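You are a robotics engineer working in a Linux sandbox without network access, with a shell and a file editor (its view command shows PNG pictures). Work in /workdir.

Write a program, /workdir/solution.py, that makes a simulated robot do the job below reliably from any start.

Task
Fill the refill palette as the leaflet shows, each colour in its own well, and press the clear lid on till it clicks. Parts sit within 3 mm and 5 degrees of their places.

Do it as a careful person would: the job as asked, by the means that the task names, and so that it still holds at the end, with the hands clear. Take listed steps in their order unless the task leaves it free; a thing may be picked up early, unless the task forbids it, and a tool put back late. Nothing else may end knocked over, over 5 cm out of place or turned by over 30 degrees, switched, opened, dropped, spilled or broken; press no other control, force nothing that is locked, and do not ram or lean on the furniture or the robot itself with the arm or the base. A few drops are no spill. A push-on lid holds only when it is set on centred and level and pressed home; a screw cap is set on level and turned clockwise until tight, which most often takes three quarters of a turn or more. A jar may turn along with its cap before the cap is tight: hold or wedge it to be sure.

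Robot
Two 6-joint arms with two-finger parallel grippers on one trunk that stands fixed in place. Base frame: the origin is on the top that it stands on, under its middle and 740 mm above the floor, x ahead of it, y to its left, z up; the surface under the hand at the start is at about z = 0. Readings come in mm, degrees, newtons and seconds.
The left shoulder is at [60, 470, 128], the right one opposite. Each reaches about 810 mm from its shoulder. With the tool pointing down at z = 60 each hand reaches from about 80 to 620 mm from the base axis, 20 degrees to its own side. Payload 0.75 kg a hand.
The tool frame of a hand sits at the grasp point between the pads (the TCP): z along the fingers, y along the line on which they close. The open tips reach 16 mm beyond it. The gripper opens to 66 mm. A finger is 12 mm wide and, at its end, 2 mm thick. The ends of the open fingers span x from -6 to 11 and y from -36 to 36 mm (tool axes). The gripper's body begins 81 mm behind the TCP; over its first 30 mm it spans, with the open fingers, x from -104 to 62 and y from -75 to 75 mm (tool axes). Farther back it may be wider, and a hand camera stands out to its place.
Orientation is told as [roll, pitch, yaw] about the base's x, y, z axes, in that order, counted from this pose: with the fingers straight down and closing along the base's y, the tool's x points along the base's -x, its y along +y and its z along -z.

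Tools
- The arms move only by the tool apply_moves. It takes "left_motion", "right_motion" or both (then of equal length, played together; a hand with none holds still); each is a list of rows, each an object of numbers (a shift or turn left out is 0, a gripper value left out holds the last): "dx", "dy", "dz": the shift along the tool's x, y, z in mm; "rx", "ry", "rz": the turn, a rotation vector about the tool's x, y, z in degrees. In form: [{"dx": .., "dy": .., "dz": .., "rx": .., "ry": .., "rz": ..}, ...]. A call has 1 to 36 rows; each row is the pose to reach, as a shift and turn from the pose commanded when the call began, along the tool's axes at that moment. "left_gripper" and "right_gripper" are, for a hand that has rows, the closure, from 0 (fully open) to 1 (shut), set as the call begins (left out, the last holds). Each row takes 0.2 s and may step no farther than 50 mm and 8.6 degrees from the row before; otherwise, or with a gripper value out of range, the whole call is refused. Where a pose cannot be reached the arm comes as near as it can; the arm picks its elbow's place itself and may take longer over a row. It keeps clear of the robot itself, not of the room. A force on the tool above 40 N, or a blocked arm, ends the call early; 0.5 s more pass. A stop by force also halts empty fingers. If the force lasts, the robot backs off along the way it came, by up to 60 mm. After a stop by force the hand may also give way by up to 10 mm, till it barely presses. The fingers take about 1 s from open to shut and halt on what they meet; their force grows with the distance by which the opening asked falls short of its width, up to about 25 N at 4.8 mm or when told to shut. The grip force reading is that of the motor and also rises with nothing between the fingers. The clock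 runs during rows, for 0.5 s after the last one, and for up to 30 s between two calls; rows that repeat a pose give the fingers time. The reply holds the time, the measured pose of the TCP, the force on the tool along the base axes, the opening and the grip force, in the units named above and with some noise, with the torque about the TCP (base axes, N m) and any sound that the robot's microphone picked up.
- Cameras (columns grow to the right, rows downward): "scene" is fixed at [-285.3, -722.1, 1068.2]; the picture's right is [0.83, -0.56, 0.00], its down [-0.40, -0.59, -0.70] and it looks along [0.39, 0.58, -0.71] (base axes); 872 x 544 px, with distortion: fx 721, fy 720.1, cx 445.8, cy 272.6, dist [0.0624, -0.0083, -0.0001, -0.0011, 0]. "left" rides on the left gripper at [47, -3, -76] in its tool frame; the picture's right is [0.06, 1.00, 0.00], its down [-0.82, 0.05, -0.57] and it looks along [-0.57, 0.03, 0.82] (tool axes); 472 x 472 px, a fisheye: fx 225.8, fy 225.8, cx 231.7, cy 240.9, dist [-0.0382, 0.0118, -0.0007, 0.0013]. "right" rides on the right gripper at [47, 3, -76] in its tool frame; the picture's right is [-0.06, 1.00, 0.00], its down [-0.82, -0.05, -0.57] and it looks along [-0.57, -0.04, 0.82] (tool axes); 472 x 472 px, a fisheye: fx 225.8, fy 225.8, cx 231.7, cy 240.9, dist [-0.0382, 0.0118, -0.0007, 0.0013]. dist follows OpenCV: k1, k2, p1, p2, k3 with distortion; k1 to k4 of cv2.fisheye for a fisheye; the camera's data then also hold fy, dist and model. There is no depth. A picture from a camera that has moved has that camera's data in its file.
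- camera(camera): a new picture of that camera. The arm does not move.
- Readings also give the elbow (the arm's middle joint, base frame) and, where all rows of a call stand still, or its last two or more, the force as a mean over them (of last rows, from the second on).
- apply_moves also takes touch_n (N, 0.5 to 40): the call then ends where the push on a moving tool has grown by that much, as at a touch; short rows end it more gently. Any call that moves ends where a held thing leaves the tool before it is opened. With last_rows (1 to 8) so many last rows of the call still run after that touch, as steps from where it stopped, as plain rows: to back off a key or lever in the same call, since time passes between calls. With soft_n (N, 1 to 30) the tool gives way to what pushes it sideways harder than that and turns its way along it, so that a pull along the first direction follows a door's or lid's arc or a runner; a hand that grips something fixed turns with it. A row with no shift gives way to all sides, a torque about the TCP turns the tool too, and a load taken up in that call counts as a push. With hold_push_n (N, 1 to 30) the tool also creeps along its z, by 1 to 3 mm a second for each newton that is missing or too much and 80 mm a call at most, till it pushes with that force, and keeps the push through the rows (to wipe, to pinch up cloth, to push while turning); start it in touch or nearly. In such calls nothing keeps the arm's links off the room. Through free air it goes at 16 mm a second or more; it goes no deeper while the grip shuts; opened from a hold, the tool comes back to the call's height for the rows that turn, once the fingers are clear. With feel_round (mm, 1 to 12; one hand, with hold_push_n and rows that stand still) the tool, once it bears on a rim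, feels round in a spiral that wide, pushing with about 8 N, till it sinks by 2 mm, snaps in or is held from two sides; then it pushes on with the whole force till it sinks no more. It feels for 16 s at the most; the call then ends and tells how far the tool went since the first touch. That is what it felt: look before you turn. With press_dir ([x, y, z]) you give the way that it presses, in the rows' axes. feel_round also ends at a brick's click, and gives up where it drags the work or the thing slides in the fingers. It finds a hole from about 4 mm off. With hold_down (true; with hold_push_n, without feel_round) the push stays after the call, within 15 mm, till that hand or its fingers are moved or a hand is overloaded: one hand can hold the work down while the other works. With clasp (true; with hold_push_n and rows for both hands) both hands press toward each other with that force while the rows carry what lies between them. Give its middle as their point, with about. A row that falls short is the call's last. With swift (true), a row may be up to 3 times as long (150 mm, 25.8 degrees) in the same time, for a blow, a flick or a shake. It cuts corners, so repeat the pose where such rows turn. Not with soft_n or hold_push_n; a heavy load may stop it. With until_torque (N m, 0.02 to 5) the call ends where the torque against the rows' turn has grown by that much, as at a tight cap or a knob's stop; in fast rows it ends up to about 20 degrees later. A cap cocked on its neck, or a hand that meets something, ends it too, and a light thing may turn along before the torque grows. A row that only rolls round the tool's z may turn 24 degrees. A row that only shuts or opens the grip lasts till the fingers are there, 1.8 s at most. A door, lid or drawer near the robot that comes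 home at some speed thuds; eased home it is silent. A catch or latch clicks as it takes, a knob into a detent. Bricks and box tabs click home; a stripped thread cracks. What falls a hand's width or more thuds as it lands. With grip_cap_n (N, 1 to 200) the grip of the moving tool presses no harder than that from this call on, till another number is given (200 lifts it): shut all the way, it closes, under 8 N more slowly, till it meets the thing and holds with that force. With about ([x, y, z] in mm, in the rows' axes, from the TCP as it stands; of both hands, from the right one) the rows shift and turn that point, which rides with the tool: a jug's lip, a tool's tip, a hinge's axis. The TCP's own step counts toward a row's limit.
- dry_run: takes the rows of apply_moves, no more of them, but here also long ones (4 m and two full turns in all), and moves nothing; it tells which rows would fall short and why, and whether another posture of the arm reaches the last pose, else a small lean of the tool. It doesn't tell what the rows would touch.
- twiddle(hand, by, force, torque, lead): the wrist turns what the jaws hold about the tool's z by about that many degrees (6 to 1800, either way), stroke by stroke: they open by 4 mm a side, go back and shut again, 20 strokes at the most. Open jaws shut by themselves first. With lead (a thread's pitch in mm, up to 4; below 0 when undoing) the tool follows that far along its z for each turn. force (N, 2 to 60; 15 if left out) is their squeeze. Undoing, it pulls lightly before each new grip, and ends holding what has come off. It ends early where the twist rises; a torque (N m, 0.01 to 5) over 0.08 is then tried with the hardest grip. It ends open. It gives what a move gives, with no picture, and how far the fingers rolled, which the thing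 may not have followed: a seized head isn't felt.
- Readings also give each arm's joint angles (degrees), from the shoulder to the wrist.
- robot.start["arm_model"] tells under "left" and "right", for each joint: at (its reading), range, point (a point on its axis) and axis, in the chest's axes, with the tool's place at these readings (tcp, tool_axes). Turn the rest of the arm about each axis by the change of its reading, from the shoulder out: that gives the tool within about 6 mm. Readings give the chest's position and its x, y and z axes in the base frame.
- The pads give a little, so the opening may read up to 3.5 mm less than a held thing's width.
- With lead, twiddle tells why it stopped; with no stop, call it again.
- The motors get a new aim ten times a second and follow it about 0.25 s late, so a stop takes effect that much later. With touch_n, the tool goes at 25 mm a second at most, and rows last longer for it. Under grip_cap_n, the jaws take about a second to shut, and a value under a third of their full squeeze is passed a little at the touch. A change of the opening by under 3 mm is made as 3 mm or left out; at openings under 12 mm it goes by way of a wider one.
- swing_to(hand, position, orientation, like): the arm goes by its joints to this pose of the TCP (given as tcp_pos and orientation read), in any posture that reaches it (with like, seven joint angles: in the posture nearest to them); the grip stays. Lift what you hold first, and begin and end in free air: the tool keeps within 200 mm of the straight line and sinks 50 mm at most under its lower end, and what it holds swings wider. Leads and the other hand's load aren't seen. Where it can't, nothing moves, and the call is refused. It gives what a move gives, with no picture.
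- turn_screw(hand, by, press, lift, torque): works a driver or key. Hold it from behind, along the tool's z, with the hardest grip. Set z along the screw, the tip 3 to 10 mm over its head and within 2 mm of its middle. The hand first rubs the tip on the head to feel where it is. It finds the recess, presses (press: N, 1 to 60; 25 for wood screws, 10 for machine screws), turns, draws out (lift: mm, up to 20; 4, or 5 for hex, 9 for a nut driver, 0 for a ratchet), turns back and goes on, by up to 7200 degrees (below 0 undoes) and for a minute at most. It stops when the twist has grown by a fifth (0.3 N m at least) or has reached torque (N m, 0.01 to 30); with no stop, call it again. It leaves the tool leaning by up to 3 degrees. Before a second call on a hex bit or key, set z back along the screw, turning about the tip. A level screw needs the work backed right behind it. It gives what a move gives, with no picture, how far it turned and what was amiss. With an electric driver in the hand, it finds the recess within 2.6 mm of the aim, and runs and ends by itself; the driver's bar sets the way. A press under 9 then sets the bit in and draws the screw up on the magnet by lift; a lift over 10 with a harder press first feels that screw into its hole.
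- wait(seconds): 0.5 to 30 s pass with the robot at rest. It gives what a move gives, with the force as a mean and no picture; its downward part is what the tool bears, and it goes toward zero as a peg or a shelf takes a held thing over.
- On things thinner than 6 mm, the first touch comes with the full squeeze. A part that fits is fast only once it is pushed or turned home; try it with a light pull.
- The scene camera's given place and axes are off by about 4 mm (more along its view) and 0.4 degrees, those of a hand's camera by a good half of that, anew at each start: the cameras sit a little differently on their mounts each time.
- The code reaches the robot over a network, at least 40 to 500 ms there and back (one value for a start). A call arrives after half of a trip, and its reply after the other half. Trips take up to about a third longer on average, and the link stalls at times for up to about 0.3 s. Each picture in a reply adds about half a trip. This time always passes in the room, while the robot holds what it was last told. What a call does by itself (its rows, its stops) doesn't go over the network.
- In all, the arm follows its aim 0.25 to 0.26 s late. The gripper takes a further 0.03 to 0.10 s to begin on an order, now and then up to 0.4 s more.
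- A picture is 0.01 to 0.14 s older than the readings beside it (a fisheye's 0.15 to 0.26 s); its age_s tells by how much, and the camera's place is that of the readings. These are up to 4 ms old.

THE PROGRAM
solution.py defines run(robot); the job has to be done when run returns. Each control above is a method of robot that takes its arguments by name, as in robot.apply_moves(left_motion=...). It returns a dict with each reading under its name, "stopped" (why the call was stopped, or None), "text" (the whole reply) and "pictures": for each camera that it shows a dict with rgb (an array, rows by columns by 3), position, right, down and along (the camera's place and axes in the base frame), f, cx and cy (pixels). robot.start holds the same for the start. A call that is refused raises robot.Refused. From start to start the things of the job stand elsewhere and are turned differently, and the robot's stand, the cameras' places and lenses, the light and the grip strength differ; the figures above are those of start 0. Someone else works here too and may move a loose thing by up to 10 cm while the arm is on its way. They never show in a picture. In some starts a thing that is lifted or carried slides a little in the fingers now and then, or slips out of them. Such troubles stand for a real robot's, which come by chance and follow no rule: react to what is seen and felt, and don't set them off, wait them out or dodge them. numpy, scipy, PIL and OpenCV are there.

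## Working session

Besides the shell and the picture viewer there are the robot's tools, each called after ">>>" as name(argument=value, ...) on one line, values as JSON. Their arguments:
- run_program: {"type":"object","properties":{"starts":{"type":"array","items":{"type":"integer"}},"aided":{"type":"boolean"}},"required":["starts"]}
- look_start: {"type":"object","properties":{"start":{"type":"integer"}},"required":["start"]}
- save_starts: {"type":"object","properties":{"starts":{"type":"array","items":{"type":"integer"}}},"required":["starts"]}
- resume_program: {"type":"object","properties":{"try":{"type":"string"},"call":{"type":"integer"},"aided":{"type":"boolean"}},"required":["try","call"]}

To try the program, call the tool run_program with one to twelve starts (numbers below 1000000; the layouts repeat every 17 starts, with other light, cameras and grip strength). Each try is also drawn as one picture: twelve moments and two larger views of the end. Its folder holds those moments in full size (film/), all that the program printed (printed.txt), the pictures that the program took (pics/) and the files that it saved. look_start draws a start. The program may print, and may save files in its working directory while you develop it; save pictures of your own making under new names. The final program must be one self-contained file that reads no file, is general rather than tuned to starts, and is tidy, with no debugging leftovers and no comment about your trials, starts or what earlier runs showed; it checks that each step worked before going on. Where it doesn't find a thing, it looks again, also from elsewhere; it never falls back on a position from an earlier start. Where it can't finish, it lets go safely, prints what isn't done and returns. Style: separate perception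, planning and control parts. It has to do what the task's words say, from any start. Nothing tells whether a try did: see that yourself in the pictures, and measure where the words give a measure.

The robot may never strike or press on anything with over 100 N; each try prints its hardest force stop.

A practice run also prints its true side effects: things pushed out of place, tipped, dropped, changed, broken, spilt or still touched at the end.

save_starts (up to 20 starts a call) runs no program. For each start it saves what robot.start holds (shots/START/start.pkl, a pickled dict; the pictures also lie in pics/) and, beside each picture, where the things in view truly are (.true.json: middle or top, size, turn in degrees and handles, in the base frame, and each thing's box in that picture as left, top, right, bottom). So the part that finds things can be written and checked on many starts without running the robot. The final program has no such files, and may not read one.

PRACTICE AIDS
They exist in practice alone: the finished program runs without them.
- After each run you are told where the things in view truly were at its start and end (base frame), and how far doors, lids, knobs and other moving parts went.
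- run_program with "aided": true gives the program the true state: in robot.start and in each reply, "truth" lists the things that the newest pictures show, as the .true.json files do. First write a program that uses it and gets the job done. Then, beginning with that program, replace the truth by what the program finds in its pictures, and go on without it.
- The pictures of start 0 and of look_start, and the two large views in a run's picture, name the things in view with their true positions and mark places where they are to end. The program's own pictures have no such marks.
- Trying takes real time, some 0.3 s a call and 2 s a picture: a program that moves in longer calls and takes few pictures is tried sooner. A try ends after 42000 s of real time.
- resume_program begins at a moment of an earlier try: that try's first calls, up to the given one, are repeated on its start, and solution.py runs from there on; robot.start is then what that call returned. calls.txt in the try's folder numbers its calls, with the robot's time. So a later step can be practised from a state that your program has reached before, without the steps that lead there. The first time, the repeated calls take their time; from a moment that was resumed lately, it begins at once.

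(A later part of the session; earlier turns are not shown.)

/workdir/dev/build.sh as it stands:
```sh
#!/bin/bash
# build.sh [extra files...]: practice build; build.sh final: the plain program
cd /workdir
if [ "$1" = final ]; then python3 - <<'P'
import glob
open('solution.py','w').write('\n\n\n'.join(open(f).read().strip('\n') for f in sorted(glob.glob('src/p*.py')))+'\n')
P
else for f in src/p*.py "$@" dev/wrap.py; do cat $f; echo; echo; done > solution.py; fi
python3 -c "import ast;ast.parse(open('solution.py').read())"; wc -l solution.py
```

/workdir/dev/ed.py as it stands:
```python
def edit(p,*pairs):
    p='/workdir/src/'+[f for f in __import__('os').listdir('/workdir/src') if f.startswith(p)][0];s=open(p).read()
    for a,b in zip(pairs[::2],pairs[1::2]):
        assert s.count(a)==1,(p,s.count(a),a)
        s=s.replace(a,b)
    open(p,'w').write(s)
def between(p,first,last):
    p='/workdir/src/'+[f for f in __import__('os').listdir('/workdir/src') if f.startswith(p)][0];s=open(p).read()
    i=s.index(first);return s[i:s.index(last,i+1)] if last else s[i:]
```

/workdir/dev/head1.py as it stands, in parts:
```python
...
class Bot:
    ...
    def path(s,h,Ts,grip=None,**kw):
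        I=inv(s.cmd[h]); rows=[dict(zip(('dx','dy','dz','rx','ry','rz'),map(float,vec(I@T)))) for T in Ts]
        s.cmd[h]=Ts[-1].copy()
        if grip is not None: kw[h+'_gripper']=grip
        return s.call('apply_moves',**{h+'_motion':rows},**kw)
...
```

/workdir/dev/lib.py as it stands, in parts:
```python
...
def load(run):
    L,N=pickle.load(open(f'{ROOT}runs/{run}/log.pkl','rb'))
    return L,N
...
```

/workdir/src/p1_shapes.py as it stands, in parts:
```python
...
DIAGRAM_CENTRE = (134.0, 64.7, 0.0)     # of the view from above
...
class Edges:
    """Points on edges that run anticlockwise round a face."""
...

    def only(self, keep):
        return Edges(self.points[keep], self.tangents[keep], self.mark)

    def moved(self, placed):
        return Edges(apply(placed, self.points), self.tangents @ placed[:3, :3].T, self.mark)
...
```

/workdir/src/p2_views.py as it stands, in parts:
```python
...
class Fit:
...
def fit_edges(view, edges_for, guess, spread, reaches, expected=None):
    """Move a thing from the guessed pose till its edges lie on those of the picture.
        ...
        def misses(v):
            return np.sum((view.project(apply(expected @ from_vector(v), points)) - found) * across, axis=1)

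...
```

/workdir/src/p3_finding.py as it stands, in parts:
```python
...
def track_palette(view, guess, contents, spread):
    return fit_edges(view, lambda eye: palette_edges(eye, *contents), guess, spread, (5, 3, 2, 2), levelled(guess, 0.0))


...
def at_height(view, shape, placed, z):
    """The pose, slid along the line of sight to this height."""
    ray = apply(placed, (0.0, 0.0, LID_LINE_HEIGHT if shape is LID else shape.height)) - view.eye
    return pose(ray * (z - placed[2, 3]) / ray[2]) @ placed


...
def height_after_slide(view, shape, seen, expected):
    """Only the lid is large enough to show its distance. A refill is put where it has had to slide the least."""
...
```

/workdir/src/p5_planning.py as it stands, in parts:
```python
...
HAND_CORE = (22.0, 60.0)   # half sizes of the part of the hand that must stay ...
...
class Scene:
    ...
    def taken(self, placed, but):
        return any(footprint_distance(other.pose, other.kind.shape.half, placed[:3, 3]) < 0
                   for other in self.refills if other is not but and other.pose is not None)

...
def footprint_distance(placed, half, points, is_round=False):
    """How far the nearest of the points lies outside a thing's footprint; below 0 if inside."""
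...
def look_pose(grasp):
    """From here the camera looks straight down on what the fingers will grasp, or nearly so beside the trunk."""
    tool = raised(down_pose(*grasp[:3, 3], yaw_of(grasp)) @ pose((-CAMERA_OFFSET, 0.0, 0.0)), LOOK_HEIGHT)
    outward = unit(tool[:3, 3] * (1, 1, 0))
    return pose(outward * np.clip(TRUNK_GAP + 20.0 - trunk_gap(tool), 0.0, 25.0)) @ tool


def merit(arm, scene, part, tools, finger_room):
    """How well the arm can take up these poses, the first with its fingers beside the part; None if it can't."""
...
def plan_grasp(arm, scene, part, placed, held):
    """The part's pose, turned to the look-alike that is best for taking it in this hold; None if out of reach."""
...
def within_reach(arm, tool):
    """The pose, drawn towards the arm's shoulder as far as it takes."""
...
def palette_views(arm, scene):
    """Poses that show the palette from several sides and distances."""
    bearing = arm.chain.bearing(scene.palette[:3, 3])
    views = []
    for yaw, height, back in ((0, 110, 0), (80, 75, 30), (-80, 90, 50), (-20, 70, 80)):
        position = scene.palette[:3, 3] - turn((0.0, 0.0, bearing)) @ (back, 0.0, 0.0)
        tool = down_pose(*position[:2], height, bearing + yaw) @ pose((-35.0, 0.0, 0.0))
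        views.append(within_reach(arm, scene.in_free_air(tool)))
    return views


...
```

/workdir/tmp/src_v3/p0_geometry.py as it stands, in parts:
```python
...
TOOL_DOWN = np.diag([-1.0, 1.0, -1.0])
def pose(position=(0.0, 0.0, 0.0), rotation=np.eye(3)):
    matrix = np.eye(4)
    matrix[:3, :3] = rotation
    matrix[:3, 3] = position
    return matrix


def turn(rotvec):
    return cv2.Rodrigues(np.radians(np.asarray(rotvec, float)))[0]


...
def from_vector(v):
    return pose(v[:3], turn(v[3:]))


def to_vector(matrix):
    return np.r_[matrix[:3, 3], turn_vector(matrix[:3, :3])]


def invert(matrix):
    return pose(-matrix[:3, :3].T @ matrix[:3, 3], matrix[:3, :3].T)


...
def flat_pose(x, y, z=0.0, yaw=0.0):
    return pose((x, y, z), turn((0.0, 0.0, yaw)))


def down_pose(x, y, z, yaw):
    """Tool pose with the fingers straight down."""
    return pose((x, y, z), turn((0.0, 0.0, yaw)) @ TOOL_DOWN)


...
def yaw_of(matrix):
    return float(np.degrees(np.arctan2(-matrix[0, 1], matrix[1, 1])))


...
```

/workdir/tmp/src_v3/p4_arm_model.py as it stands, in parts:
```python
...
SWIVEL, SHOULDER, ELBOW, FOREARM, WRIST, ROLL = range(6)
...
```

```bash
cd /workdir && ls; ls runs | tail -8; ls runs/025_start0 | head; cat runs/025_start0/printed.txt | cut -c1-220 | head -30; cat dev/tr.py; python3 dev/sm.py 025_start0 300 372 -v | cut -c1-200
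```

```text
dev
pics
runs
shots
solution.py
src
start0
tmp
024_start6
024_start8
024_start9
025_start0
025_start10
025_start12
025_start4
025_start9
calls.txt
film
film.png
log.pkl
pics
printed.txt
solution.py
drop clear lid [307. -57.  36.]
Setback with the lid: let fall for practice.
Setback with the lid: the fingers didn't close on it.
Setback with the brush: it no longer lies where it was seen.
Setback with the brush: the left arm doesn't come to rest where it should.
Setback with the brush: the left arm doesn't come to rest where it should.
Setback with the brush: the left arm doesn't come to rest where it should.
Setback with the brush: it doesn't show in its well.
The palette is filled and its lid is on.
calls 635 pics 151 real 1414 cpu 88
"""tr.py run from to: the tool, call by call, in the calibrated frame."""
import sys;sys.path.insert(0,'/workdir/dev')
from lib import *
from sm import P,line
class R: pass
def arms(L,N):
    r=R();r.start=dict(L[0][2]);r.start['pictures']={h:picture(L,0,h) for h in ('left','right')}
    A={h:Arm(r,h) for h in ('left','right')}
    for i,t,d in N:
        if t=='calibrate': A[d['hand']].calibration.offsets=d['off'];A[d['hand']].calibration.lift=d['lift']
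    return A
if __name__=='__main__':
    L,N=load(sys.argv[1]);A=arms(L,N)
    for rg in sys.argv[2:]:
        lo,hi=map(int,rg.split('-'));last=None
        held=([d['held'] for i,t,d in N if t in('pick_up','line_up') and i<=hi and i<=lo+3] or [pose(FINGERTIP)])[-1]
        for i in range(lo,hi+1):
            name,kw,rep=L[i]
            if name=='camera': print(i,'cam');continue
            h='left' if 'left_motion' in kw or kw.get('hand')=='left' else 'right';a=A[h];a._read(rep)
            T=a.tool;tv=turn_vector(T[:3,:3]@down_pose(0,0,0,yaw_of(T))[:3,:3].T)
            print(i,'pt',apply(T,held[:3,3]),'yaw %.1f'%yaw_of(T),'lean',tv[:2].round(1),'dq',(a.joints-last if last is not None else a.joints).round(2),'F',rep[h+'_force'],rep['stopped'] or '',len(kw.get(h+'_motion',[])),rep.get('heard') or '')
            last=a.joints
        print()
 301     0 look right (389.7 -5.0 81.8 y-37.0 t0.4) op 66.1
 301     0 follow_palette (302.5 72.4 0.2 y-6.8 t0.1) n216 s0.89
 301     0 track_part lip gloss (349.5 22.8 10.4 y-6.8 t0.0) -> (349.3 23.0 10.5 y-6.8 t0.0) n73 s0.91
 301     0 crossing (52.4 -43.5 10.3 y-0.0 t0.1)
 301     0 check_seated off [0.38 0.53 0.  ] yaw -0.0
 303     0 look right (292.5 49.4 105.1 y66.1 t0.5) op 66.1
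 303     0 follow_palette (302.2 71.5 -1.1 y-6.7 t0.1) n303 s0.78
 303     0 track_part cream eyeshadow (241.7 115.3 6.8 y153.5 t0.1) -> None
 303     0 track_part gold eyeshadow (281.2 111.0 6.8 y153.1 t0.1) -> (281.4 109.3 8.7 y153.1 t0.1) n48 s1.00
 303     0 track_part brown eyeshadow (321.0 106.3 6.9 y73.1 t0.1) -> (319.9 103.2 10.7 y73.1 t0.1) n48 s1.00
 303     0 track_part teal eyeshadow (237.2 72.3 6.8 y173.2 t0.1) -> (236.6 73.3 3.8 y173.2 t0.2) n48 s1.00
 303     0 track_part purple eyeshadow (276.4 68.3 6.9 y172.6 t0.1) -> (276.4 69.2 4.2 y172.6 t0.1) n48 s1.00
 303     0 track_part black eyeshadow (316.7 62.6 7.0 y-46.5 t0.1) -> (318.9 65.1 -0.9 y-46.5 t0.2) n48 s1.00
 303     0 track_part pink blusher (364.7 100.8 7.0 y-96.4 t0.1) -> (362.1 97.3 12.1 y-96.5 t0.3) n76 s1.00
 303     0 track_part orange blusher (360.0 58.0 7.1 y-96.8 t0.1) -> (357.7 56.5 11.7 y-96.7 t0.1) n40 s1.00
 303     0 track_part brush (265.8 32.1 8.9 y172.9 t0.1) -> (265.7 31.9 10.4 y172.7 t0.2) n81 s0.72
 303     0 track_part lip gloss (349.1 22.2 9.1 y-6.8 t0.1) -> (350.3 23.0 6.3 y-6.5 t0.2) n80 s1.00
 305     0 look right (260.6 65.2 71.9 y146.1 t0.1) op 66.1
 305     0 follow_palette (302.2 71.9 -0.2 y-6.8 t0.1) n356 s0.92
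 305     0 track_part cream eyeshadow (241.8 115.8 7.7 y153.4 t0.1) -> (239.7 119.3 2.6 y153.4 t0.1) n48 s1.00
 305     0 put_in_place {'part': 'clear lid'}
 307     0 look right (272.3 -206.2 94.5 y-178.2 t0.3) op 31.9
 307     0 track_part clear lid (315.5 -202.0 8.0 y92.0 t0.0) -> (316.4 -202.4 7.4 y91.0 t0.2) n198 s0.53
 307     0 track_part clear lid (372.5 -100.0 8.0 y80.0 t0.0) -> None
 307     0 track_part clear lid (390.5 -184.0 8.0 y110.0 t0.0) -> None
 307     0 track_part clear lid (392.0 -205.0 8.0 y84.0 t0.0) -> None
 307     0 search_part clear lid floor 8 (316.4 -202.4 7.4 y91.0 t0.2) n198 s0.53
 307     0 search_part blue eyeshadow floor 4 None
 307     0 search_part green eyeshadow floor 4 None
 309     0 look right (316.0 -201.8 63.8 y-179.0 t14.9) op 31.9
 309     0 track_part clear lid (316.4 -202.4 7.4 y-89.0 t0.0) -> (315.8 -202.2 8.6 y-89.1 t0.4) n137 s0.49
 309     0 resting_pose (315.8 -202.2 8.6 y-89.1 t0.0)
 310   516 settle calls 0
 311   517 sink left -1.0 at [ 314.47 -202.36   30.86] calls 1
 313     0 look right (316.2 -202.3 48.4 y-179.2 t15.1) op 21.2
 313     0 track_part clear lid (315.9 -202.5 8.6 y-89.2 t0.3) -> (315.8 -201.9 8.7 y-89.2 t0.5) n128 s0.50
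 313     0 track_part clear lid (315.9 -202.5 5.1 y-89.2 t0.3) -> (315.9 -201.9 8.7 y-89.1 t0.5) n123 s0.48
 313     0 track_part clear lid (315.9 -202.5 1.6 y-89.2 t0.3) -> (317.3 -201.8 9.0 y-89.0 t0.3) n148 s0.58
 313     0 track_part clear lid (315.9 -202.5 -1.9 y-89.2 t0.3) -> None
 313     0 track_part clear lid (315.9 -202.5 -5.4 y-89.2 t0.3) -> None
 314   521 pick_up clear lid right held (11.2 -0.0 38.2 y-90.2 t15.0) op 21.2 calls 9
 316   526 recover {}
 321     0 look right (292.1 48.5 110.2 y66.0 t0.1) op 27.0
 321     0 follow_palette (303.0 73.6 -0.1 y-6.2 t0.1) n228 s0.69
 321     0 track_part cream eyeshadow (242.1 116.9 7.7 y154.1 t0.1) -> None
 321     0 track_part gold eyeshadow (281.6 112.9 7.8 y153.6 t0.1) -> None
 321     0 track_part brown eyeshadow (321.5 108.6 7.9 y73.6 t0.1) -> (320.3 105.3 12.0 y73.6 t0.1) n48 s1.00
 321     0 track_part teal eyeshadow (238.0 73.8 7.8 y173.8 t0.1) -> (237.4 74.8 4.5 y173.8 t0.1) n48 s1.00
 321     0 track_part purple eyeshadow (277.3 70.2 7.8 y173.1 t0.1) -> (277.3 71.0 5.0 y173.1 t0.1) n41 s1.00
 321     0 track_part pink blusher (365.2 103.5 8.0 y-95.8 t0.1) -> None
 323     0 look right (261.0 64.3 75.5 y145.7 t0.1) op 27.0
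 323     0 follow_palette (302.5 73.2 -0.3 y-6.3 t0.1) n242 s0.66
 323     0 track_part cream eyeshadow (241.8 116.6 7.5 y154.0 t0.1) -> None
 323     0 track_part gold eyeshadow (281.2 112.6 7.6 y153.5 t0.1) -> (282.0 111.1 9.6 y153.5 t0.1) n31 s1.00
 323     0 track_part pink blusher (364.9 103.1 7.8 y-95.9 t0.1) -> (363.0 100.3 11.8 y-96.3 t0.2) n76 s1.00
 326     0 look right (315.7 17.0 90.6 y-14.1 t0.2) op 27.0
 326     0 follow_palette (302.5 73.0 -0.2 y-6.4 t0.2) n283 s0.75
 326     0 track_part cream eyeshadow (241.8 116.5 7.6 y153.9 t0.2) -> (241.0 119.0 2.9 y153.9 t0.2) n46 s0.96
 326     0 put_in_place {'part': 'clear lid'}
 328     0 look right (331.6 -82.4 126.0 y-58.7 t0.3) op 32.2
 328     0 track_part clear lid (300.7 -43.2 16.0 y50.0 t0.0) -> None
 328     0 track_part clear lid (333.7 -31.2 16.0 y-0.0 t0.0) -> None
 328     0 track_part clear lid (402.7 -50.7 16.0 y174.0 t0.0) -> None
 328     0 search_part clear lid floor 16 None
 328     0 track_part clear lid (300.7 -43.2 8.0 y38.0 t0.0) -> None
 328     0 track_part clear lid (335.2 -35.7 8.0 y36.0 t0.0) -> None
 328     0 track_part clear lid (407.2 -50.7 8.0 y178.0 t0.0) -> None
 328     0 track_part clear lid (422.2 69.3 8.0 y116.0 t0.0) -> None
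 328     0 track_part clear lid (335.2 -23.7 8.0 y-0.0 t0.0) -> None
 328     0 track_part clear lid (261.7 7.8 8.0 y38.0 t0.0) -> None
 328     0 track_part clear lid (407.2 -62.7 8.0 y174.0 t0.0) -> None
 328     0 search_part clear lid floor 8 None
 330     0 look right (332.2 -81.8 126.6 y-58.7 t0.4) op 32.2
 330     0 track_part clear lid (300.6 -43.2 16.0 y50.0 t0.0) -> None
 330     0 track_part clear lid (333.6 -28.2 16.0 y2.0 t0.0) -> None
 330     0 track_part clear lid (402.6 -50.7 16.0 y10.0 t0.0) -> None
 330     0 search_part clear lid floor 16 None
 330     0 track_part clear lid (300.6 -43.2 8.0 y38.0 t0.0) -> None
 330     0 track_part clear lid (335.1 -25.2 8.0 y6.0 t0.0) -> None
 330     0 track_part clear lid (408.6 -50.7 8.0 y178.0 t0.0) -> None
 330     0 track_part clear lid (422.1 67.8 8.0 y130.0 t0.0) -> None
 330     0 search_part clear lid floor 8 None
 332     0 look right (199.5 -169.5 129.5 y0.1 t0.4) op 32.2
 332     0 track_part clear lid (228.3 -23.0 16.0 y86.0 t0.0) -> None
 332     0 search_part clear lid floor 16 None
 332     0 track_part clear lid (232.8 -15.5 8.0 y178.0 t0.0) -> None
 332     0 track_part clear lid (214.8 11.5 8.0 y100.0 t0.0) -> None
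 332     0 track_part clear lid (201.3 -11.0 8.0 y-0.0 t0.0) -> None
 332     0 track_part clear lid (364.8 -161.0 8.0 y84.0 t0.0) -> None
 332     0 search_part clear lid floor 8 None
 334     0 look right (318.1 -221.3 127.7 y0.3 t0.2) op 32.2
 334     0 track_part clear lid (304.9 -36.7 16.0 y54.0 t0.0) -> (299.9 -42.1 22.9 y46.5 t7.1) n97 s0.35
 334     0 track_part clear lid (301.9 -48.7 16.0 y56.0 t0.0) -> None
 334     0 track_part clear lid (213.4 -107.2 16.0 y30.0 t0.0) -> None
 334     0 search_part clear lid floor 16 None
 334     0 track_part clear lid (306.4 -27.7 8.0 y50.0 t0.0) -> None
 334     0 track_part clear lid (211.9 -101.2 8.0 y28.0 t0.0) -> None
 334     0 track_part clear lid (303.4 -39.7 8.0 y44.0 t0.0) -> (304.7 -38.1 5.9 y43.8 t0.3) n122 s0.37
 334     0 track_part clear lid (189.4 -308.2 8.0 y168.0 t0.0) -> None
 334     0 track_part clear lid (388.9 -249.7 8.0 y-0.0 t0.0) -> None
 334     0 track_part clear lid (259.9 -32.2 8.0 y136.0 t0.0) -> None
 334     0 track_part clear lid (360.4 -98.2 8.0 y40.0 t0.0) -> None
 334     0 track_part clear lid (181.9 -210.7 8.0 y40.0 t0.0) -> None
 334     0 search_part clear lid floor 8 None
 336     0 look right (320.7 -19.0 125.7 y0.1 t0.4) op 32.2
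 336     0 track_part clear lid (301.8 -44.0 16.0 y44.0 t0.0) -> (305.3 -45.5 21.1 y41.3 t7.8) n162 s0.50
 336     0 track_part clear lid (246.3 94.0 16.0 y96.0 t0.0) -> None
 336     0 search_part clear lid floor 16 (305.3 -45.5 21.1 y41.3 t7.8) n162 s0.50
 340     0 look left (264.9 -7.3 104.5 y131.6 t0.3) op 32.5
 340     0 track_part clear lid (304.8 -52.0 16.0 y38.0 t0.0) -> (307.2 -56.7 24.2 y40.4 t8.0) n186 s0.67
 340     0 search_part clear lid floor 16 (307.2 -56.7 24.2 y40.4 t8.0) n186 s0.67
 340     0 search_part blue eyeshadow floor 4 None
 340     0 search_part green eyeshadow floor 4 None
 342     0 look left (299.5 -55.7 87.0 y131.2 t8.4) op 32.5
 342     0 track_part clear lid (307.2 -56.7 24.2 y-139.6 t8.0) -> (307.1 -56.7 22.9 y-139.3 t8.2) n136 s0.51
 342     0 resting_pose (307.1 -56.7 22.9 y-139.3 t8.2)
 343   596 settle calls 0
 345   599 sink left -0.7 at [303.92 -57.33  44.91] calls 2
 347     0 look left (300.9 -54.3 62.1 y131.6 t7.9) op 21.2
 347     0 track_part clear lid (307.9 -56.6 23.1 y-138.9 t7.9) -> (305.4 -58.2 23.3 y-139.4 t7.5) n130 s0.53
 347     0 track_part clear lid (307.9 -56.6 19.6 y-138.9 t7.9) -> (305.5 -57.7 22.0 y-138.4 t6.9) n93 s0.38
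 347     0 track_part clear lid (307.9 -56.6 16.1 y-138.9 t7.9) -> (308.3 -56.8 16.9 y-138.2 t8.1) n88 s0.35
 347     0 track_part clear lid (307.9 -56.6 12.6 y-138.9 t7.9) -> (307.9 -55.4 15.6 y-138.5 t8.5) n99 s0.40
 347     0 track_part clear lid (307.9 -56.6 9.1 y-138.9 t7.9) -> None
 347     0 track_part clear lid (300.4 -59.6 23.1 y40.0 t0.0) -> None
 347     0 track_part clear lid (310.9 -53.6 23.1 y42.0 t0.0) -> None
 347     0 search_part clear lid floor 23 None
 347     0 recover {}
 352   608 sink left 2.5 at [302.95 -55.08  24.58] calls 3
 357     0 look left (321.0 43.3 111.0 y-58.7 t0.2) op 28.1
 357     0 follow_palette (304.3 65.6 -0.2 y-6.0 t0.2) n316 s0.67
 357     0 track_part cream eyeshadow (243.3 108.6 7.6 y154.3 t0.2) -> (242.5 109.0 4.5 y154.3 t0.1) n44 s0.92
 357     0 track_part gold eyeshadow (282.8 104.8 7.8 y153.8 t0.2) -> (282.8 104.9 6.2 y153.8 t0.2) n47 s0.98
 357     0 track_part brown eyeshadow (322.7 100.6 7.9 y73.8 t0.2) -> (323.7 100.7 5.8 y73.8 t0.1) n42 s0.88
 357     0 track_part teal eyeshadow (239.3 65.5 7.7 y174.0 t0.2) -> (238.3 65.1 5.2 y174.0 t0.2) n48 s1.00
 357     0 track_part purple eyeshadow (278.7 62.0 7.8 y173.3 t0.2) -> (277.8 60.9 1.5 y173.3 t0.2) n47 s0.98
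 357     0 track_part pink blusher (366.5 95.7 8.0 y-95.6 t0.2) -> (364.6 95.1 12.2 y-95.9 t0.1) n76 s1.00
 357     0 track_part orange blusher (362.3 52.9 8.0 y-96.0 t0.2) -> (361.1 53.7 11.5 y-96.1 t0.1) n57 s1.00
 357     0 track_part brush (268.5 25.7 9.8 y173.7 t0.2) -> None
 359     0 look left (319.2 111.9 74.3 y21.4 t0.3) op 28.1
 359     0 follow_palette (304.7 64.1 -0.6 y-6.1 t0.1) n259 s0.69
 359     0 track_part brush (268.7 24.3 9.3 y173.6 t0.1) -> None
 361     0 look left (249.8 92.8 91.6 y-138.8 t0.1) op 28.1
 361     0 follow_palette (305.4 64.1 0.5 y-6.1 t0.2) n300 s0.75
 361     0 track_part brush (269.4 24.3 10.5 y173.6 t0.2) -> None
 363     0 look left (267.8 108.4 69.1 y-78.6 t0.3) op 28.1
 363     0 follow_palette (305.5 64.3 -0.1 y-5.8 t0.0) n175 s0.77
 363     0 track_part brush (269.8 24.3 9.9 y173.8 t0.0) -> None
 363     0 put_in_place {'part': 'brush'}
 365     0 look left (218.7 30.5 77.8 y173.7 t0.2) op 22.3
 365     0 search_part brush floor 4 None
 365     0 track_part brush (246.8 25.3 11.0 y-0.0 t0.0) -> (247.8 25.8 13.7 y0.1 t0.1) n72 s0.64
 365     0 track_part brush (234.8 25.3 11.0 y-0.0 t0.0) -> None
 365     0 track_part brush (258.8 25.3 11.0 y-0.0 t0.0) -> None
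 365     0 search_part brush floor 11 (247.8 25.8 13.7 y0.1 t0.1) n72 s0.64
 367     0 look left (196.4 24.1 80.0 y179.7 t0.1) op 22.3
 367     0 search_part brush floor 4 None
 367     0 track_part brush (246.9 25.2 11.0 y-0.0 t0.0) -> (247.5 26.0 12.2 y0.0 t0.0) n82 s0.73
 367     0 search_part brush floor 11 (247.5 26.0 12.2 y0.0 t0.0) n82 s0.73
 367     0 search_part blue eyeshadow floor 4 None
 367     0 search_part green eyeshadow floor 4 None
 369     0 look left (244.6 25.8 49.3 y179.9 t0.1) op 22.3
 369     0 track_part brush (247.5 26.0 11.0 y-180.0 t0.0) -> None
 369     0 recover {}
 370   651 put_in_place {'part': 'brush'}
 372     0 look left (195.1 26.7 78.0 y179.8 t0.4) op 22.3
 372     0 search_part brush floor 4 None
 372     0 track_part brush (247.0 24.0 11.0 y-0.0 t0.0) -> (247.1 26.3 12.4 y-0.1 t0.0) n82 s0.73
 372     0 search_part brush floor 11 (247.1 26.3 12.4 y-0.1 t0.0) n82 s0.73
 372     0 search_part blue eyeshadow floor 4 None
 372     0 search_part green eyeshadow floor 4 None
```

```bash
cd /workdir && python3 dev/tr.py 025_start0 664-700 | cut -c1-220; cat dev/wrap.py
```

```text
# ---- practice logging (not part of the final program)
import pickle as _pickle, traceback as _tb, time as _time
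_LOG=[];_NOTES=[]
import dataclasses as _dc
def _plain(x):
    if _dc.is_dataclass(x): return {f.name:_plain(getattr(x,f.name)) for f in _dc.fields(x)}
    if isinstance(x,(list,tuple)): return [_plain(y) for y in x]
    if isinstance(x,dict): return {k:_plain(y) for k,y in x.items()}
    if isinstance(x,np.ndarray): return x.copy()
    return x if isinstance(x,(int,float,str,bool,type(None),np.generic)) else type(x).__name__
def note(kind,**kw): _NOTES.append((len(_LOG)-1,kind,_plain(kw)))
class _Spy:
    def __init__(s,r):
        s._r=r;s.start=r.start;s.Refused=r.Refused;s._rec('start',{},r.start)
    def _rec(s,name,kw,rep):
        rep=dict(rep)
        if rep.get('pictures'):
            for p in rep['pictures'].values(): p['call']=len(_LOG)
            rep['pictures']={k:{a:(cv2.imencode('.png',b)[1] if a=='rgb' else b) for a,b in p.items()} for k,p in rep['pictures'].items()}
        _LOG.append((name,kw,rep))
    def __getattr__(s,name):
        def call(**kw):
            rep=getattr(s._r,name)(**kw);s._rec(name,kw,rep);return rep
        return call
def _spy_fn(name,summary):
    f=globals()[name]
    def g(*a,**k):
        r=f(*a,**k);note(name,**summary(r,*a,**k));return r
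    globals()[name]=g
def _spy_m(cls,name,summary,before=False):
    f=getattr(cls,name)
    def g(self,*a,**k):
        if before: note(name,**summary(None,self,*a,**k));return f(self,*a,**k)
        n=len(_LOG);r=f(self,*a,**k);note(name,calls=len(_LOG)-n,**summary(r,self,*a,**k));return r
    setattr(cls,name,g)
_spy_fn('track_part',lambda r,v,k,g,*a:dict(part=k.name,guess=g,fit=r))
_spy_fn('search_part',lambda r,v,k,area,place:dict(part=k.name,area=area,floor=place.floor,fit=r))
_spy_fn('follow_palette',lambda r,v,last,c,*a:dict(last=last,fit=r,seated=[(s.name,p) for s,p in c[1]]))
_spy_fn('crossing',lambda r,s,sh:dict(pose=r))
_spy_fn('resting_pose',lambda r,v,sh,seen,e,first,*a:dict(pose=r,first=first,seen=seen))
_spy_m(Arm,'look',lambda r,s:dict(hand=s.hand,place=r.place,mount=s.mount,opening=s.opening,tool=s.tool))
_spy_m(Arm,'sink',lambda r,s,p,h,w:dict(left=r-h,height=h,at=apply(s.tool,p)))
_spy_m(Arm,'settle',lambda r,s,*a:dict())
_spy_m(Arm,'press',lambda r,s,*a:dict(click=s.clicked,tool=s.tool))
_spy_m(Arm,'find_camera',lambda r,s:dict(ok=r))
_spy_m(Job,'calibrate',lambda r,s,a:dict(hand=a.hand,off=a.calibration.offsets,lift=a.calibration.lift,n=len(a.calibration.sightings),pal=s.scene.palette))
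_spy_m(Job,'survey',lambda r,s:dict(pal=s.scene.palette,lid=s.scene.lid.pose,leaflet=s.scene.leaflet,hints={p.kind.name:p.pose for p in s.scene.refills},read=len(s.wanted())))
_spy_m(Job,'put_in_place',lambda r,s,p:dict(part=p.kind.name),True)
_spy_m(Job,'pick_up',lambda r,s,p:dict(part=p.kind.name,hand=s.arm.hand,held=s.load.held,opening=s.arm.opening))
_spy_m(Job,'line_up',lambda r,s,n:dict(target=r,held=s.load.held))
_spy_m(Job,'check_seated',lambda r,s,p:dict(seat=p.seat,well=well_pose(p.well)))
_spy_m(Job,'recover',lambda r,s:dict(),True)
_spy_m(Job,'hand_over',lambda r,s:dict(),True)
_run=run
def run(robot):
    t=_time.time()
    try: _run(_Spy(robot))
    except Exception: print(_tb.format_exc()[-1500:])
    finally:
        _pickle.dump((_LOG,_NOTES),open('log.pkl','wb'))
        print('calls',len(_LOG),'pics',sum(l[0]=='camera' for l in _LOG),'real',int(_time.time()-t),'cpu',int(_time.process_time()))
def truth(rep,name):
    for t in rep['truth']:
        if name in t['name']: return tTraceback (most recent call last):
  File "/workdir/dev/tr.py", line 18, in <module>
    name,kw,rep=L[i]
                ~^^^
IndexError: list index out of range
```

```bash
cd /workdir && python3 dev/tr.py 025_start0 381-408 | cut -c1-200; python3 dev/tr.py 025_start0 445-462 | cut -c1-200
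```

```text
381 pt [269.99  23.04  38.43] yaw 175.6 lean [ 0.1 -0. ] dq [  66.32   31.37   76.44   -3.14   72.85 -122.96] F [0.1, 0.8, 0.2]  9 
382 cam
383 pt [268.86  22.36  28.51] yaw 173.4 lean [-0.6 -0.1] dq [ 0.05  0.16  1.73  0.22 -2.55 -2.22] F [-0.9, 0.1, 4.2]  4 
384 pt [269.65  21.24  27.32] yaw 173.2 lean [-1.  -0.5] dq [ 0.04 -0.02  0.28 -0.17 -0.75 -0.08] F [0.8, -1.5, 4.9]  3 
385 pt [269.8   21.28  27.13] yaw 172.9 lean [-1.1 -0.6] dq [-0.01 -0.1   0.21 -0.02 -0.27 -0.29] F [0.4, -0.3, 4.8]  3 
386 pt [269.76  21.52  27.12] yaw 173.0 lean [-1.  -0.5] dq [-0.02  0.06 -0.11  0.03  0.19  0.07] F [-1.5, 3.0, 0.9]  3 
387 pt [269.8   21.59  26.83] yaw 173.0 lean [-1.1 -0.6] dq [ 0.   -0.09  0.22 -0.03 -0.27  0.02] F [-1.7, 2.1, 4.0]  3 
388 pt [269.9   21.59  26.73] yaw 173.1 lean [-1.1 -0.6] dq [-0.01  0.02 -0.01 -0.   -0.    0.09] F [0.3, -0.4, 5.9]  3 
389 pt [269.76  21.75  26.72] yaw 173.3 lean [-1.  -0.5] dq [-0.    0.07 -0.13  0.02  0.21  0.18] F [-0.7, 2.5, 0.5]  3 
390 pt [269.72  21.95  26.63] yaw 173.4 lean [-1.  -0.4] dq [-0.04  0.01 -0.01  0.09  0.05  0.03] F [-1.5, 2.4, 2.8]  3 
391 cam
392 pt [269.62  22.14  26.39] yaw 175.7 lean [-0.9 -0.6] dq [ 0.13 -0.03  0.11 -0.29 -0.12  2.54] F [-2.2, 6.5, 8.4]  4 
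393 pt [269.72  22.27  26.19] yaw 176.1 lean [-0.9 -0.6] dq [-0.01  0.02  0.01 -0.   -0.01  0.39] F [-2.7, 9.2, 14.8]  3 
394 pt [269.8   22.34  26.14] yaw 176.3 lean [-1.1 -0.5] dq [-0.12 -0.15  0.27  0.26 -0.32 -0.01] F [-1.5, 4.7, 13.0]  3 
395 pt [269.94  22.26  26.03] yaw 176.4 lean [-1.2 -0.6] dq [ 0.03  0.    0.02 -0.09 -0.07  0.16] F [-4.2, 11.2, 11.4]  3 
396 pt [270.08  22.27  25.92] yaw 176.4 lean [-1.2 -0.7] dq [ 0.02 -0.02  0.06 -0.09 -0.09  0.06] F [-2.7, 8.1, 13.3]  3 
397 pt [270.19  22.17  25.82] yaw 176.5 lean [-1.2 -0.7] dq [-0.01  0.04 -0.04 -0.    0.01  0.09] F [-3.6, 8.6, 11.1]  3 
398 pt [270.29  22.17  25.72] yaw 176.5 lean [-1.2 -0.7] dq [-0.01  0.01 -0.01 -0.   -0.01 -0.01] F [-4.3, 9.6, 10.7]  3 
399 pt [270.39  22.08  25.62] yaw 176.5 lean [-1.2 -0.7] dq [-0.01  0.03 -0.04  0.    0.   -0.01] F [-2.0, 5.9, 13.5]  3 
400 pt [270.7   21.93  25.54] yaw 176.5 lean [-1.3 -0.7] dq [-0.05 -0.01  0.03  0.06 -0.11 -0.07] F [-1.7, 7.0, 12.0]  3 
401 pt [270.8   21.94  25.43] yaw 176.6 lean [-1.3 -0.7] dq [-0.01  0.02 -0.01 -0.   -0.    0.09] F [-1.8, 4.3, 12.7]  3 
402 pt [270.9   21.94  25.44] yaw 176.6 lean [-1.3 -0.7] dq [-0.01  0.01 -0.01  0.    0.01 -0.01] F [-1.9, 5.8, 12.0]  3 
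403 pt [271.05  21.95  25.33] yaw 176.6 lean [-1.3 -0.8] dq [ 0.02 -0.02  0.06 -0.09 -0.09  0.06] F [-1.3, 5.2, 11.4]  3 
404 pt [271.05  21.91  25.24] yaw 176.6 lean [-1.4 -0.8] dq [-0.02 -0.05  0.1   0.06 -0.14 -0.04] F [-0.7, 3.8, 14.0]  3 
405 pt [271.16  21.91  25.14] yaw 176.6 lean [-1.4 -0.8] dq [-0.01  0.01 -0.01 -0.   -0.01 -0.01] F [-0.9, 3.6, 14.3]  3 
406 pt [271.26  21.91  25.14] yaw 176.6 lean [-1.4 -0.8] dq [-0.01  0.01 -0.01  0.    0.01 -0.01] F [-0.8, 6.2, 9.4]  3 
407 pt [271.27  21.86  25.05] yaw 176.6 lean [-1.5 -0.8] dq [-0.02 -0.05  0.1   0.06 -0.14 -0.04] F [-2.4, 6.6, 11.9]  3 
408 pt [271.45  21.75  24.93] yaw 176.6 lean [-1.3 -0.8] dq [ 0.03  0.17 -0.27 -0.11  0.27  0.07] F [-0.8, 2.6, 12.9]  3 

445 cam
446 pt [269.92  20.79  22.1 ] yaw 176.1 lean [-0.5 -0.3] dq [  66.43   32.36   78.     -3.11   69.66 -122.32] F [-1.8, 4.7, 12.1]  4 
447 pt [270.27  20.6   22.15] yaw 176.2 lean [-1.  -0.5] dq [-0.03 -0.37  0.64  0.01 -0.86  0.09] F [-4.3, 8.8, 12.1]  3 
448 pt [270.53  20.38  22.08] yaw 176.3 lean [-1.4 -0.6] dq [-0.05 -0.16  0.3   0.08 -0.44  0.03] F [-2.8, 8.4, 9.9]  3 
449 pt [270.83  20.43  22.06] yaw 176.3 lean [-1.3 -0.6] dq [-0.01  0.08 -0.14 -0.06  0.14  0.01] F [-2.7, 6.0, 10.5]  3 
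450 pt [271.14  20.38  21.88] yaw 176.3 lean [-1.4 -0.6] dq [-0.05 -0.02  0.07  0.06 -0.14 -0.07] F [-2.7, 6.0, 10.5]  3 
451 pt [271.28  20.39  21.87] yaw 176.3 lean [-1.4 -0.7] dq [ 0.02 -0.03  0.05 -0.09 -0.08  0.06] F [-3.2, 6.2, 8.8]  3 
452 pt [271.34  20.39  21.88] yaw 176.4 lean [-1.3 -0.6] dq [-0.04  0.05 -0.08  0.09  0.09  0.02] F [-2.8, 7.6, 8.6]  3 
453 pt [271.49  20.39  21.77] yaw 176.3 lean [-1.4 -0.7] dq [ 0.02 -0.02  0.06 -0.09 -0.1  -0.04] F [-2.4, 5.4, 11.1]  3 
454 pt [271.69  20.25  21.78] yaw 176.3 lean [-1.5 -0.7] dq [-0.04 -0.02  0.04  0.06 -0.1  -0.06] F [-2.1, 7.2, 13.3]  3 
455 pt [271.83  19.96  21.98] yaw 176.3 lean [-1.5 -0.8] dq [ 0.04  0.01 -0.06 -0.09 -0.01  0.07] F [-1.8, 4.8, 13.0]  3 
456 pt [272.04  19.96  21.88] yaw 176.3 lean [-1.5 -0.8] dq [-0.02  0.02 -0.02  0.   -0.   -0.02] F [-1.3, 4.5, 9.1]  3 
457 pt [272.14  19.96  21.88] yaw 176.3 lean [-1.5 -0.8] dq [-0.01  0.01 -0.01  0.    0.01 -0.01] F [-1.1, 4.4, 11.0]  3 
458 pt [272.24  19.86  21.78] yaw 176.3 lean [-1.5 -0.8] dq [-0.01  0.03 -0.04  0.    0.   -0.01] F [-2.9, 7.2, 10.0]  3 
459 pt [272.34  19.91  21.57] yaw 176.4 lean [-1.4 -0.8] dq [ 0.01  0.08 -0.1  -0.06  0.11  0.13] F [-3.5, 6.6, 9.7]  3 
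460 pt [272.4   19.9   21.57] yaw 176.3 lean [-1.4 -0.7] dq [-0.05  0.04 -0.07  0.09  0.08 -0.18] F [-3.2, 5.9, 7.7]  3 
461 pt [272.55  19.87  21.58] yaw 176.4 lean [-1.5 -0.8] dq [ 0.   -0.08  0.14 -0.04 -0.19  0.12] F [-1.7, 4.1, 11.8]  3 
462 pt [272.65  19.76  21.48] yaw 176.3 lean [-1.5 -0.8] dq [-0.01  0.03 -0.03  0.   -0.   -0.11] F [-2.2, 3.7, 11.8]  3 
```

View /workdir/runs/025_start0/film.png

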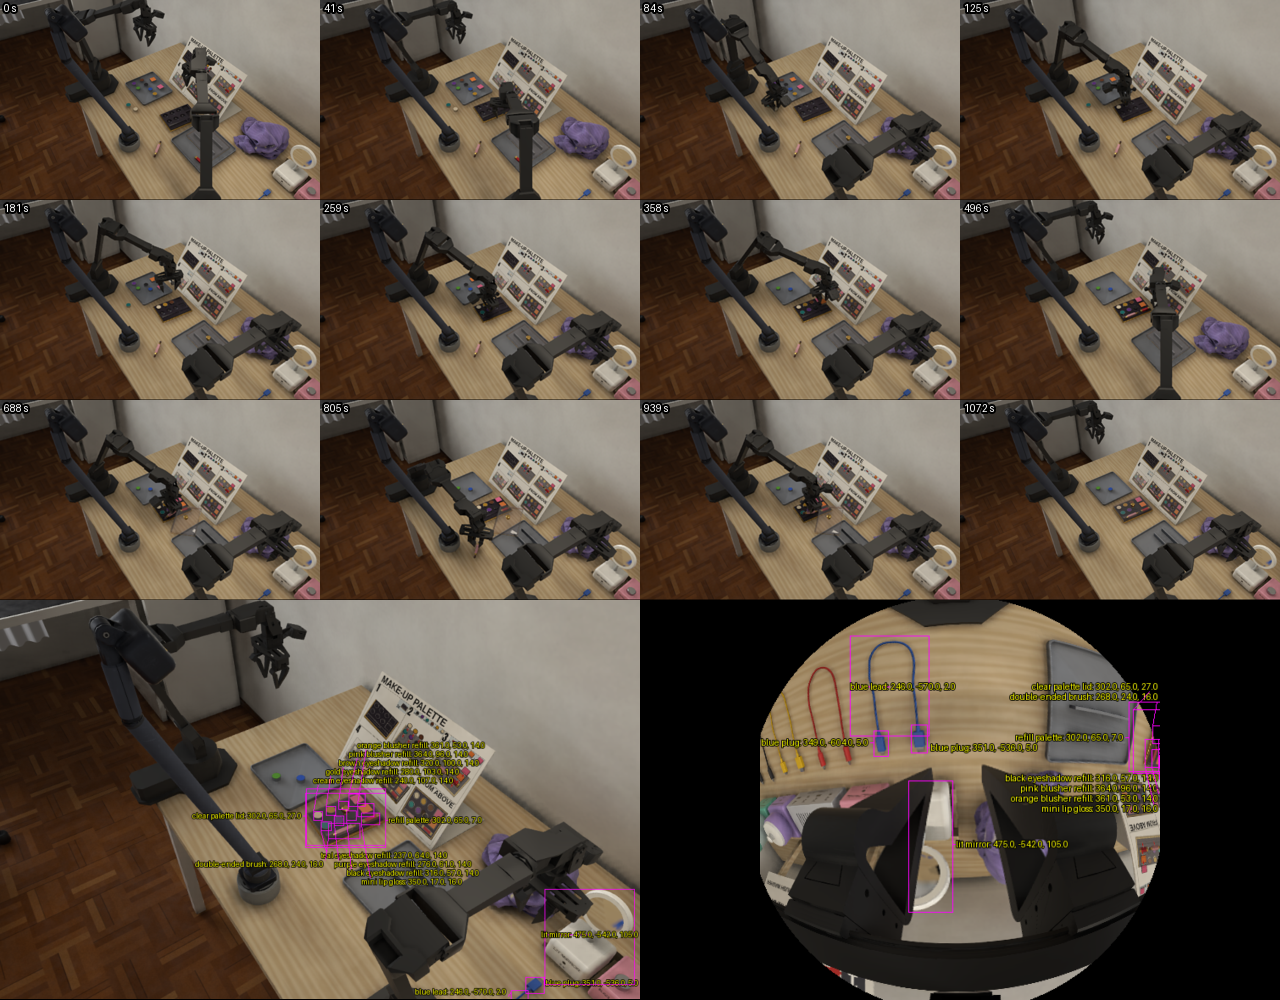

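```bash
cd /workdir && dev/build.sh final && python3 - <<'P'
import ast,re,collections
src=open('solution.py').read()
tree=ast.parse(src)
names=collections.Counter()
for n in ast.walk(tree):
    if isinstance(n,ast.Name) and isinstance(n.ctx,ast.Load): names[n.id]+=1
    if isinstance(n,ast.Attribute) and isinstance(n.ctx,ast.Load): names[n.attr]+=1
defs=[]
for n in tree.body:
    if isinstance(n,(ast.FunctionDef,ast.ClassDef)):
        defs.append(n.name)
        if isinstance(n,ast.ClassDef):
            for m in n.body:
                if isinstance(m,ast.FunctionDef) and not m.name.startswith('__'): defs.append(m.name)
                if isinstance(m,ast.AnnAssign): defs.append(m.target.id)
                if isinstance(m,ast.Assign): defs+= [t.id for t in m.targets]
    if isinstance(n,ast.Assign):
        for t in n.targets:
            defs+=[x.id for x in ast.walk(t) if isinstance(x,ast.Name)]
    if isinstance(n,ast.Import): defs+=[a.asname or a.name for a in n.names]
    if isinstance(n,ast.ImportFrom): defs+=[a.asname or a.name for a in n.names]
for n in ast.walk(tree):
    if isinstance(n,ast.Attribute) and isinstance(n.ctx,ast.Store): defs.append(n.attr)
print('unused',sorted({d for d in defs if names[d]==0}))
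print('long',[(i+1,len(l)) for i,l in enumerate(src.splitlines()) if len(l)>120])
for n in ast.walk(tree):
    if isinstance(n,ast.FunctionDef):
        used={x.id for x in ast.walk(n) if isinstance(x,ast.Name) and isinstance(x.ctx,ast.Load)}
        un=[a.arg for a in n.args.args if a.arg not in used and a.arg!='self']
        st=[x.id for x in ast.walk(n) if isinstance(x,ast.Name) and isinstance(x.ctx,ast.Store) and x.id not in used and x.id!='_']
        if un or st: print(n.name,un,st)
print([l for l in src.splitlines() if re.search(r'truth|open\(|pickle|trial|debug|start \d|TODO',l)])
P
python3 -m pyflakes solution.py 2>&1 | head
```

```text
1920 solution.py
unused ['FOREARM', 'only', 'run']
long [(524, 122), (640, 121), (822, 122), (954, 121), (1097, 126), (1187, 121), (1223, 124), (1224, 122), (1257, 125), (1258, 121), (1394, 122), (1697, 122)]
['    def in_the_open(self, placed):', '                              if score > 0.3 and scene.in_the_open(guess) and not scene.taken(guess, part)), None)', '        part.pose = resting_pose(view, shape, fit.pose, first_eye, placed, self.scene.in_the_open(placed))']
python3.13: No module named pyflakes
```

```bash
cd /workdir && grep -n "\.only(" dev/*.py | head -3; awk 'length>120 {print FILENAME": "$0}' src/*.py
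```

```text
src/p2_views.py:     return Fit(expected @ from_vector(state), int(met.sum()), met.mean(), met.sum() / max(in_view.sum(), 1), list(shares),
src/p3_finding.py:     return [track_palette(view, rough @ flat_pose(0.0, 0.0, 0.0, half_turn), contents, spread) for half_turn in (0, 180)]
src/p3_finding.py:     fit = fit_edges(view, lambda eye: frame, leaflet @ pose(DIAGRAM_CENTRE), (6.0, 6.0, 6.0, 1.0, 1.0, 2.0), (9, 6, 4, 2))
src/p4_arm_model.py:             misses.append(to_vector(invert(last) @ flat)[[0, 1, 5]] / (doubt[[0, 1, 5]] if index else self.ANCHOR_DOUBT))
src/p5_planning.py:     return min(footprint_distance(tool @ pose((0.0, 0.0, z)), HAND_CORE, arm.chain.points[SHOULDER]) for z in (-60.0, -190.0))
src/p5_planning.py:     spots = (plan_grasp(arm, scene, part, origin, load.held) for origin in part.origins if not scene.taken(origin, part))
src/p5_planning.py:     tools = [look_pose(down_pose(*position, yaw_of(arm.tool) + change)) for change in sorted(range(-150, 181, 30), key=abs)]
src/p5_planning.py:     return next((tool for tool in tools if merit(arm, scene, part, [tool], 0.0) is not None), within_reach(arm, tools[0]))
src/p5_planning.py:     rotations = [turn((0.0, 0.0, -side * yaw)) @ turn((0.0, -pitch, 0.0)) @ TOOL_DOWN for yaw, pitch in ((10, 35), (25, 25))]
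src/p5_planning.py:     views = [pose(target - rotation[:, 2] * distance, rotation) for rotation, distance in zip(rotations, (110.0, 135.0))]
src/p6_control.py:         count = int(np.ceil(np.pi / 2 * max(np.linalg.norm(shift) / step, np.hypot(spin, np.linalg.norm(lean)) / 7.5, 1)))
src/p7_job.py:         seen = at_height(view, shape, seen, height_after_slide(view, shape, seen, expected) if height is None else height)
```

```bash
cd /workdir && python3 - <<'P'
import sys;sys.path.insert(0,'dev')
from ed import *
edit('p1','''    def only(self, keep):
        return Edges(self.points[keep], self.tangents[keep], self.mark)

''','')
edit('p2','''    return Fit(expected @ from_vector(state), int(met.sum()), met.mean(), met.sum() / max(in_view.sum(), 1), list(shares),
               np.sqrt(np.diag(np.linalg.inv(information))))''','''    return Fit(expected @ from_vector(state), int(met.sum()), met.mean(), met.sum() / max(in_view.sum(), 1),
               list(shares), np.sqrt(np.diag(np.linalg.inv(information))))''')
edit('p3','''    return [track_palette(view, rough @ flat_pose(0.0, 0.0, 0.0, half_turn), contents, spread) for half_turn in (0, 180)]''',
'''    return [track_palette(view, rough @ flat_pose(0.0, 0.0, 0.0, yaw), contents, spread) for yaw in (0, 180)]''',
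'''    fit = fit_edges(view, lambda eye: frame, leaflet @ pose(DIAGRAM_CENTRE), (6.0, 6.0, 6.0, 1.0, 1.0, 2.0), (9, 6, 4, 2))''',
'''    diagram = leaflet @ pose(DIAGRAM_CENTRE)
    fit = fit_edges(view, lambda eye: frame, diagram, (6.0, 6.0, 6.0, 1.0, 1.0, 2.0), (9, 6, 4, 2))''')
edit('p4','''            misses.append(to_vector(invert(last) @ flat)[[0, 1, 5]] / (doubt[[0, 1, 5]] if index else self.ANCHOR_DOUBT))''',
'''            drift = to_vector(invert(last) @ flat)[[0, 1, 5]]
            misses.append(drift / (doubt[[0, 1, 5]] if index else self.ANCHOR_DOUBT))''')
edit('p5','''    return min(footprint_distance(tool @ pose((0.0, 0.0, z)), HAND_CORE, arm.chain.points[SHOULDER]) for z in (-60.0, -190.0))''',
'''    return min(footprint_distance(tool @ pose((0.0, 0.0, z)), HAND_CORE, arm.chain.points[SHOULDER])
               for z in (-60.0, -190.0))''',
'''    spots = (plan_grasp(arm, scene, part, origin, load.held) for origin in part.origins if not scene.taken(origin, part))''',
'''    spots = (plan_grasp(arm, scene, part, origin, load.held)
             for origin in part.origins if not scene.taken(origin, part))''',
'''    tools = [look_pose(down_pose(*position, yaw_of(arm.tool) + change)) for change in sorted(range(-150, 181, 30), key=abs)]
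    return next((tool for tool in tools if merit(arm, scene, part, [tool], 0.0) is not None), within_reach(arm, tools[0]))''',
'''    tools = [look_pose(down_pose(*position, yaw_of(arm.tool) + change))
             for change in sorted(range(-150, 181, 30), key=abs)]
    possible = (tool for tool in tools if merit(arm, scene, part, [tool], 0.0) is not None)
    return next(possible, within_reach(arm, tools[0]))''',
'''    rotations = [turn((0.0, 0.0, -side * yaw)) @ turn((0.0, -pitch, 0.0)) @ TOOL_DOWN for yaw, pitch in ((10, 35), (25, 25))]
    views = [pose(target - rotation[:, 2] * distance, rotation) for rotation, distance in zip(rotations, (110.0, 135.0))]
''','''    views = []
    for yaw, pitch, distance in ((10, 35, 110.0), (25, 25, 135.0)):
        rotation = turn((0.0, 0.0, -side * yaw)) @ turn((0.0, -pitch, 0.0)) @ TOOL_DOWN
        views.append(pose(target - rotation[:, 2] * distance, rotation))
''')
edit('p6','''        count = int(np.ceil(np.pi / 2 * max(np.linalg.norm(shift) / step, np.hypot(spin, np.linalg.norm(lean)) / 7.5, 1)))''',
'''        even_steps = max(np.linalg.norm(shift) / step, np.hypot(spin, np.linalg.norm(lean)) / 7.5, 1)
        count = int(np.ceil(np.pi / 2 * even_steps))''')
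edit('p7','''        seen = at_height(view, shape, seen, height_after_slide(view, shape, seen, expected) if height is None else height)''',
'''        height = height_after_slide(view, shape, seen, expected) if height is None else height
        seen = at_height(view, shape, seen, height)''')
P
awk 'length>120 {print FILENAME": "$0}' src/*.py; dev/build.sh; cp -r src /workdir/tmp/src_026
```

```text
1998 solution.py
```

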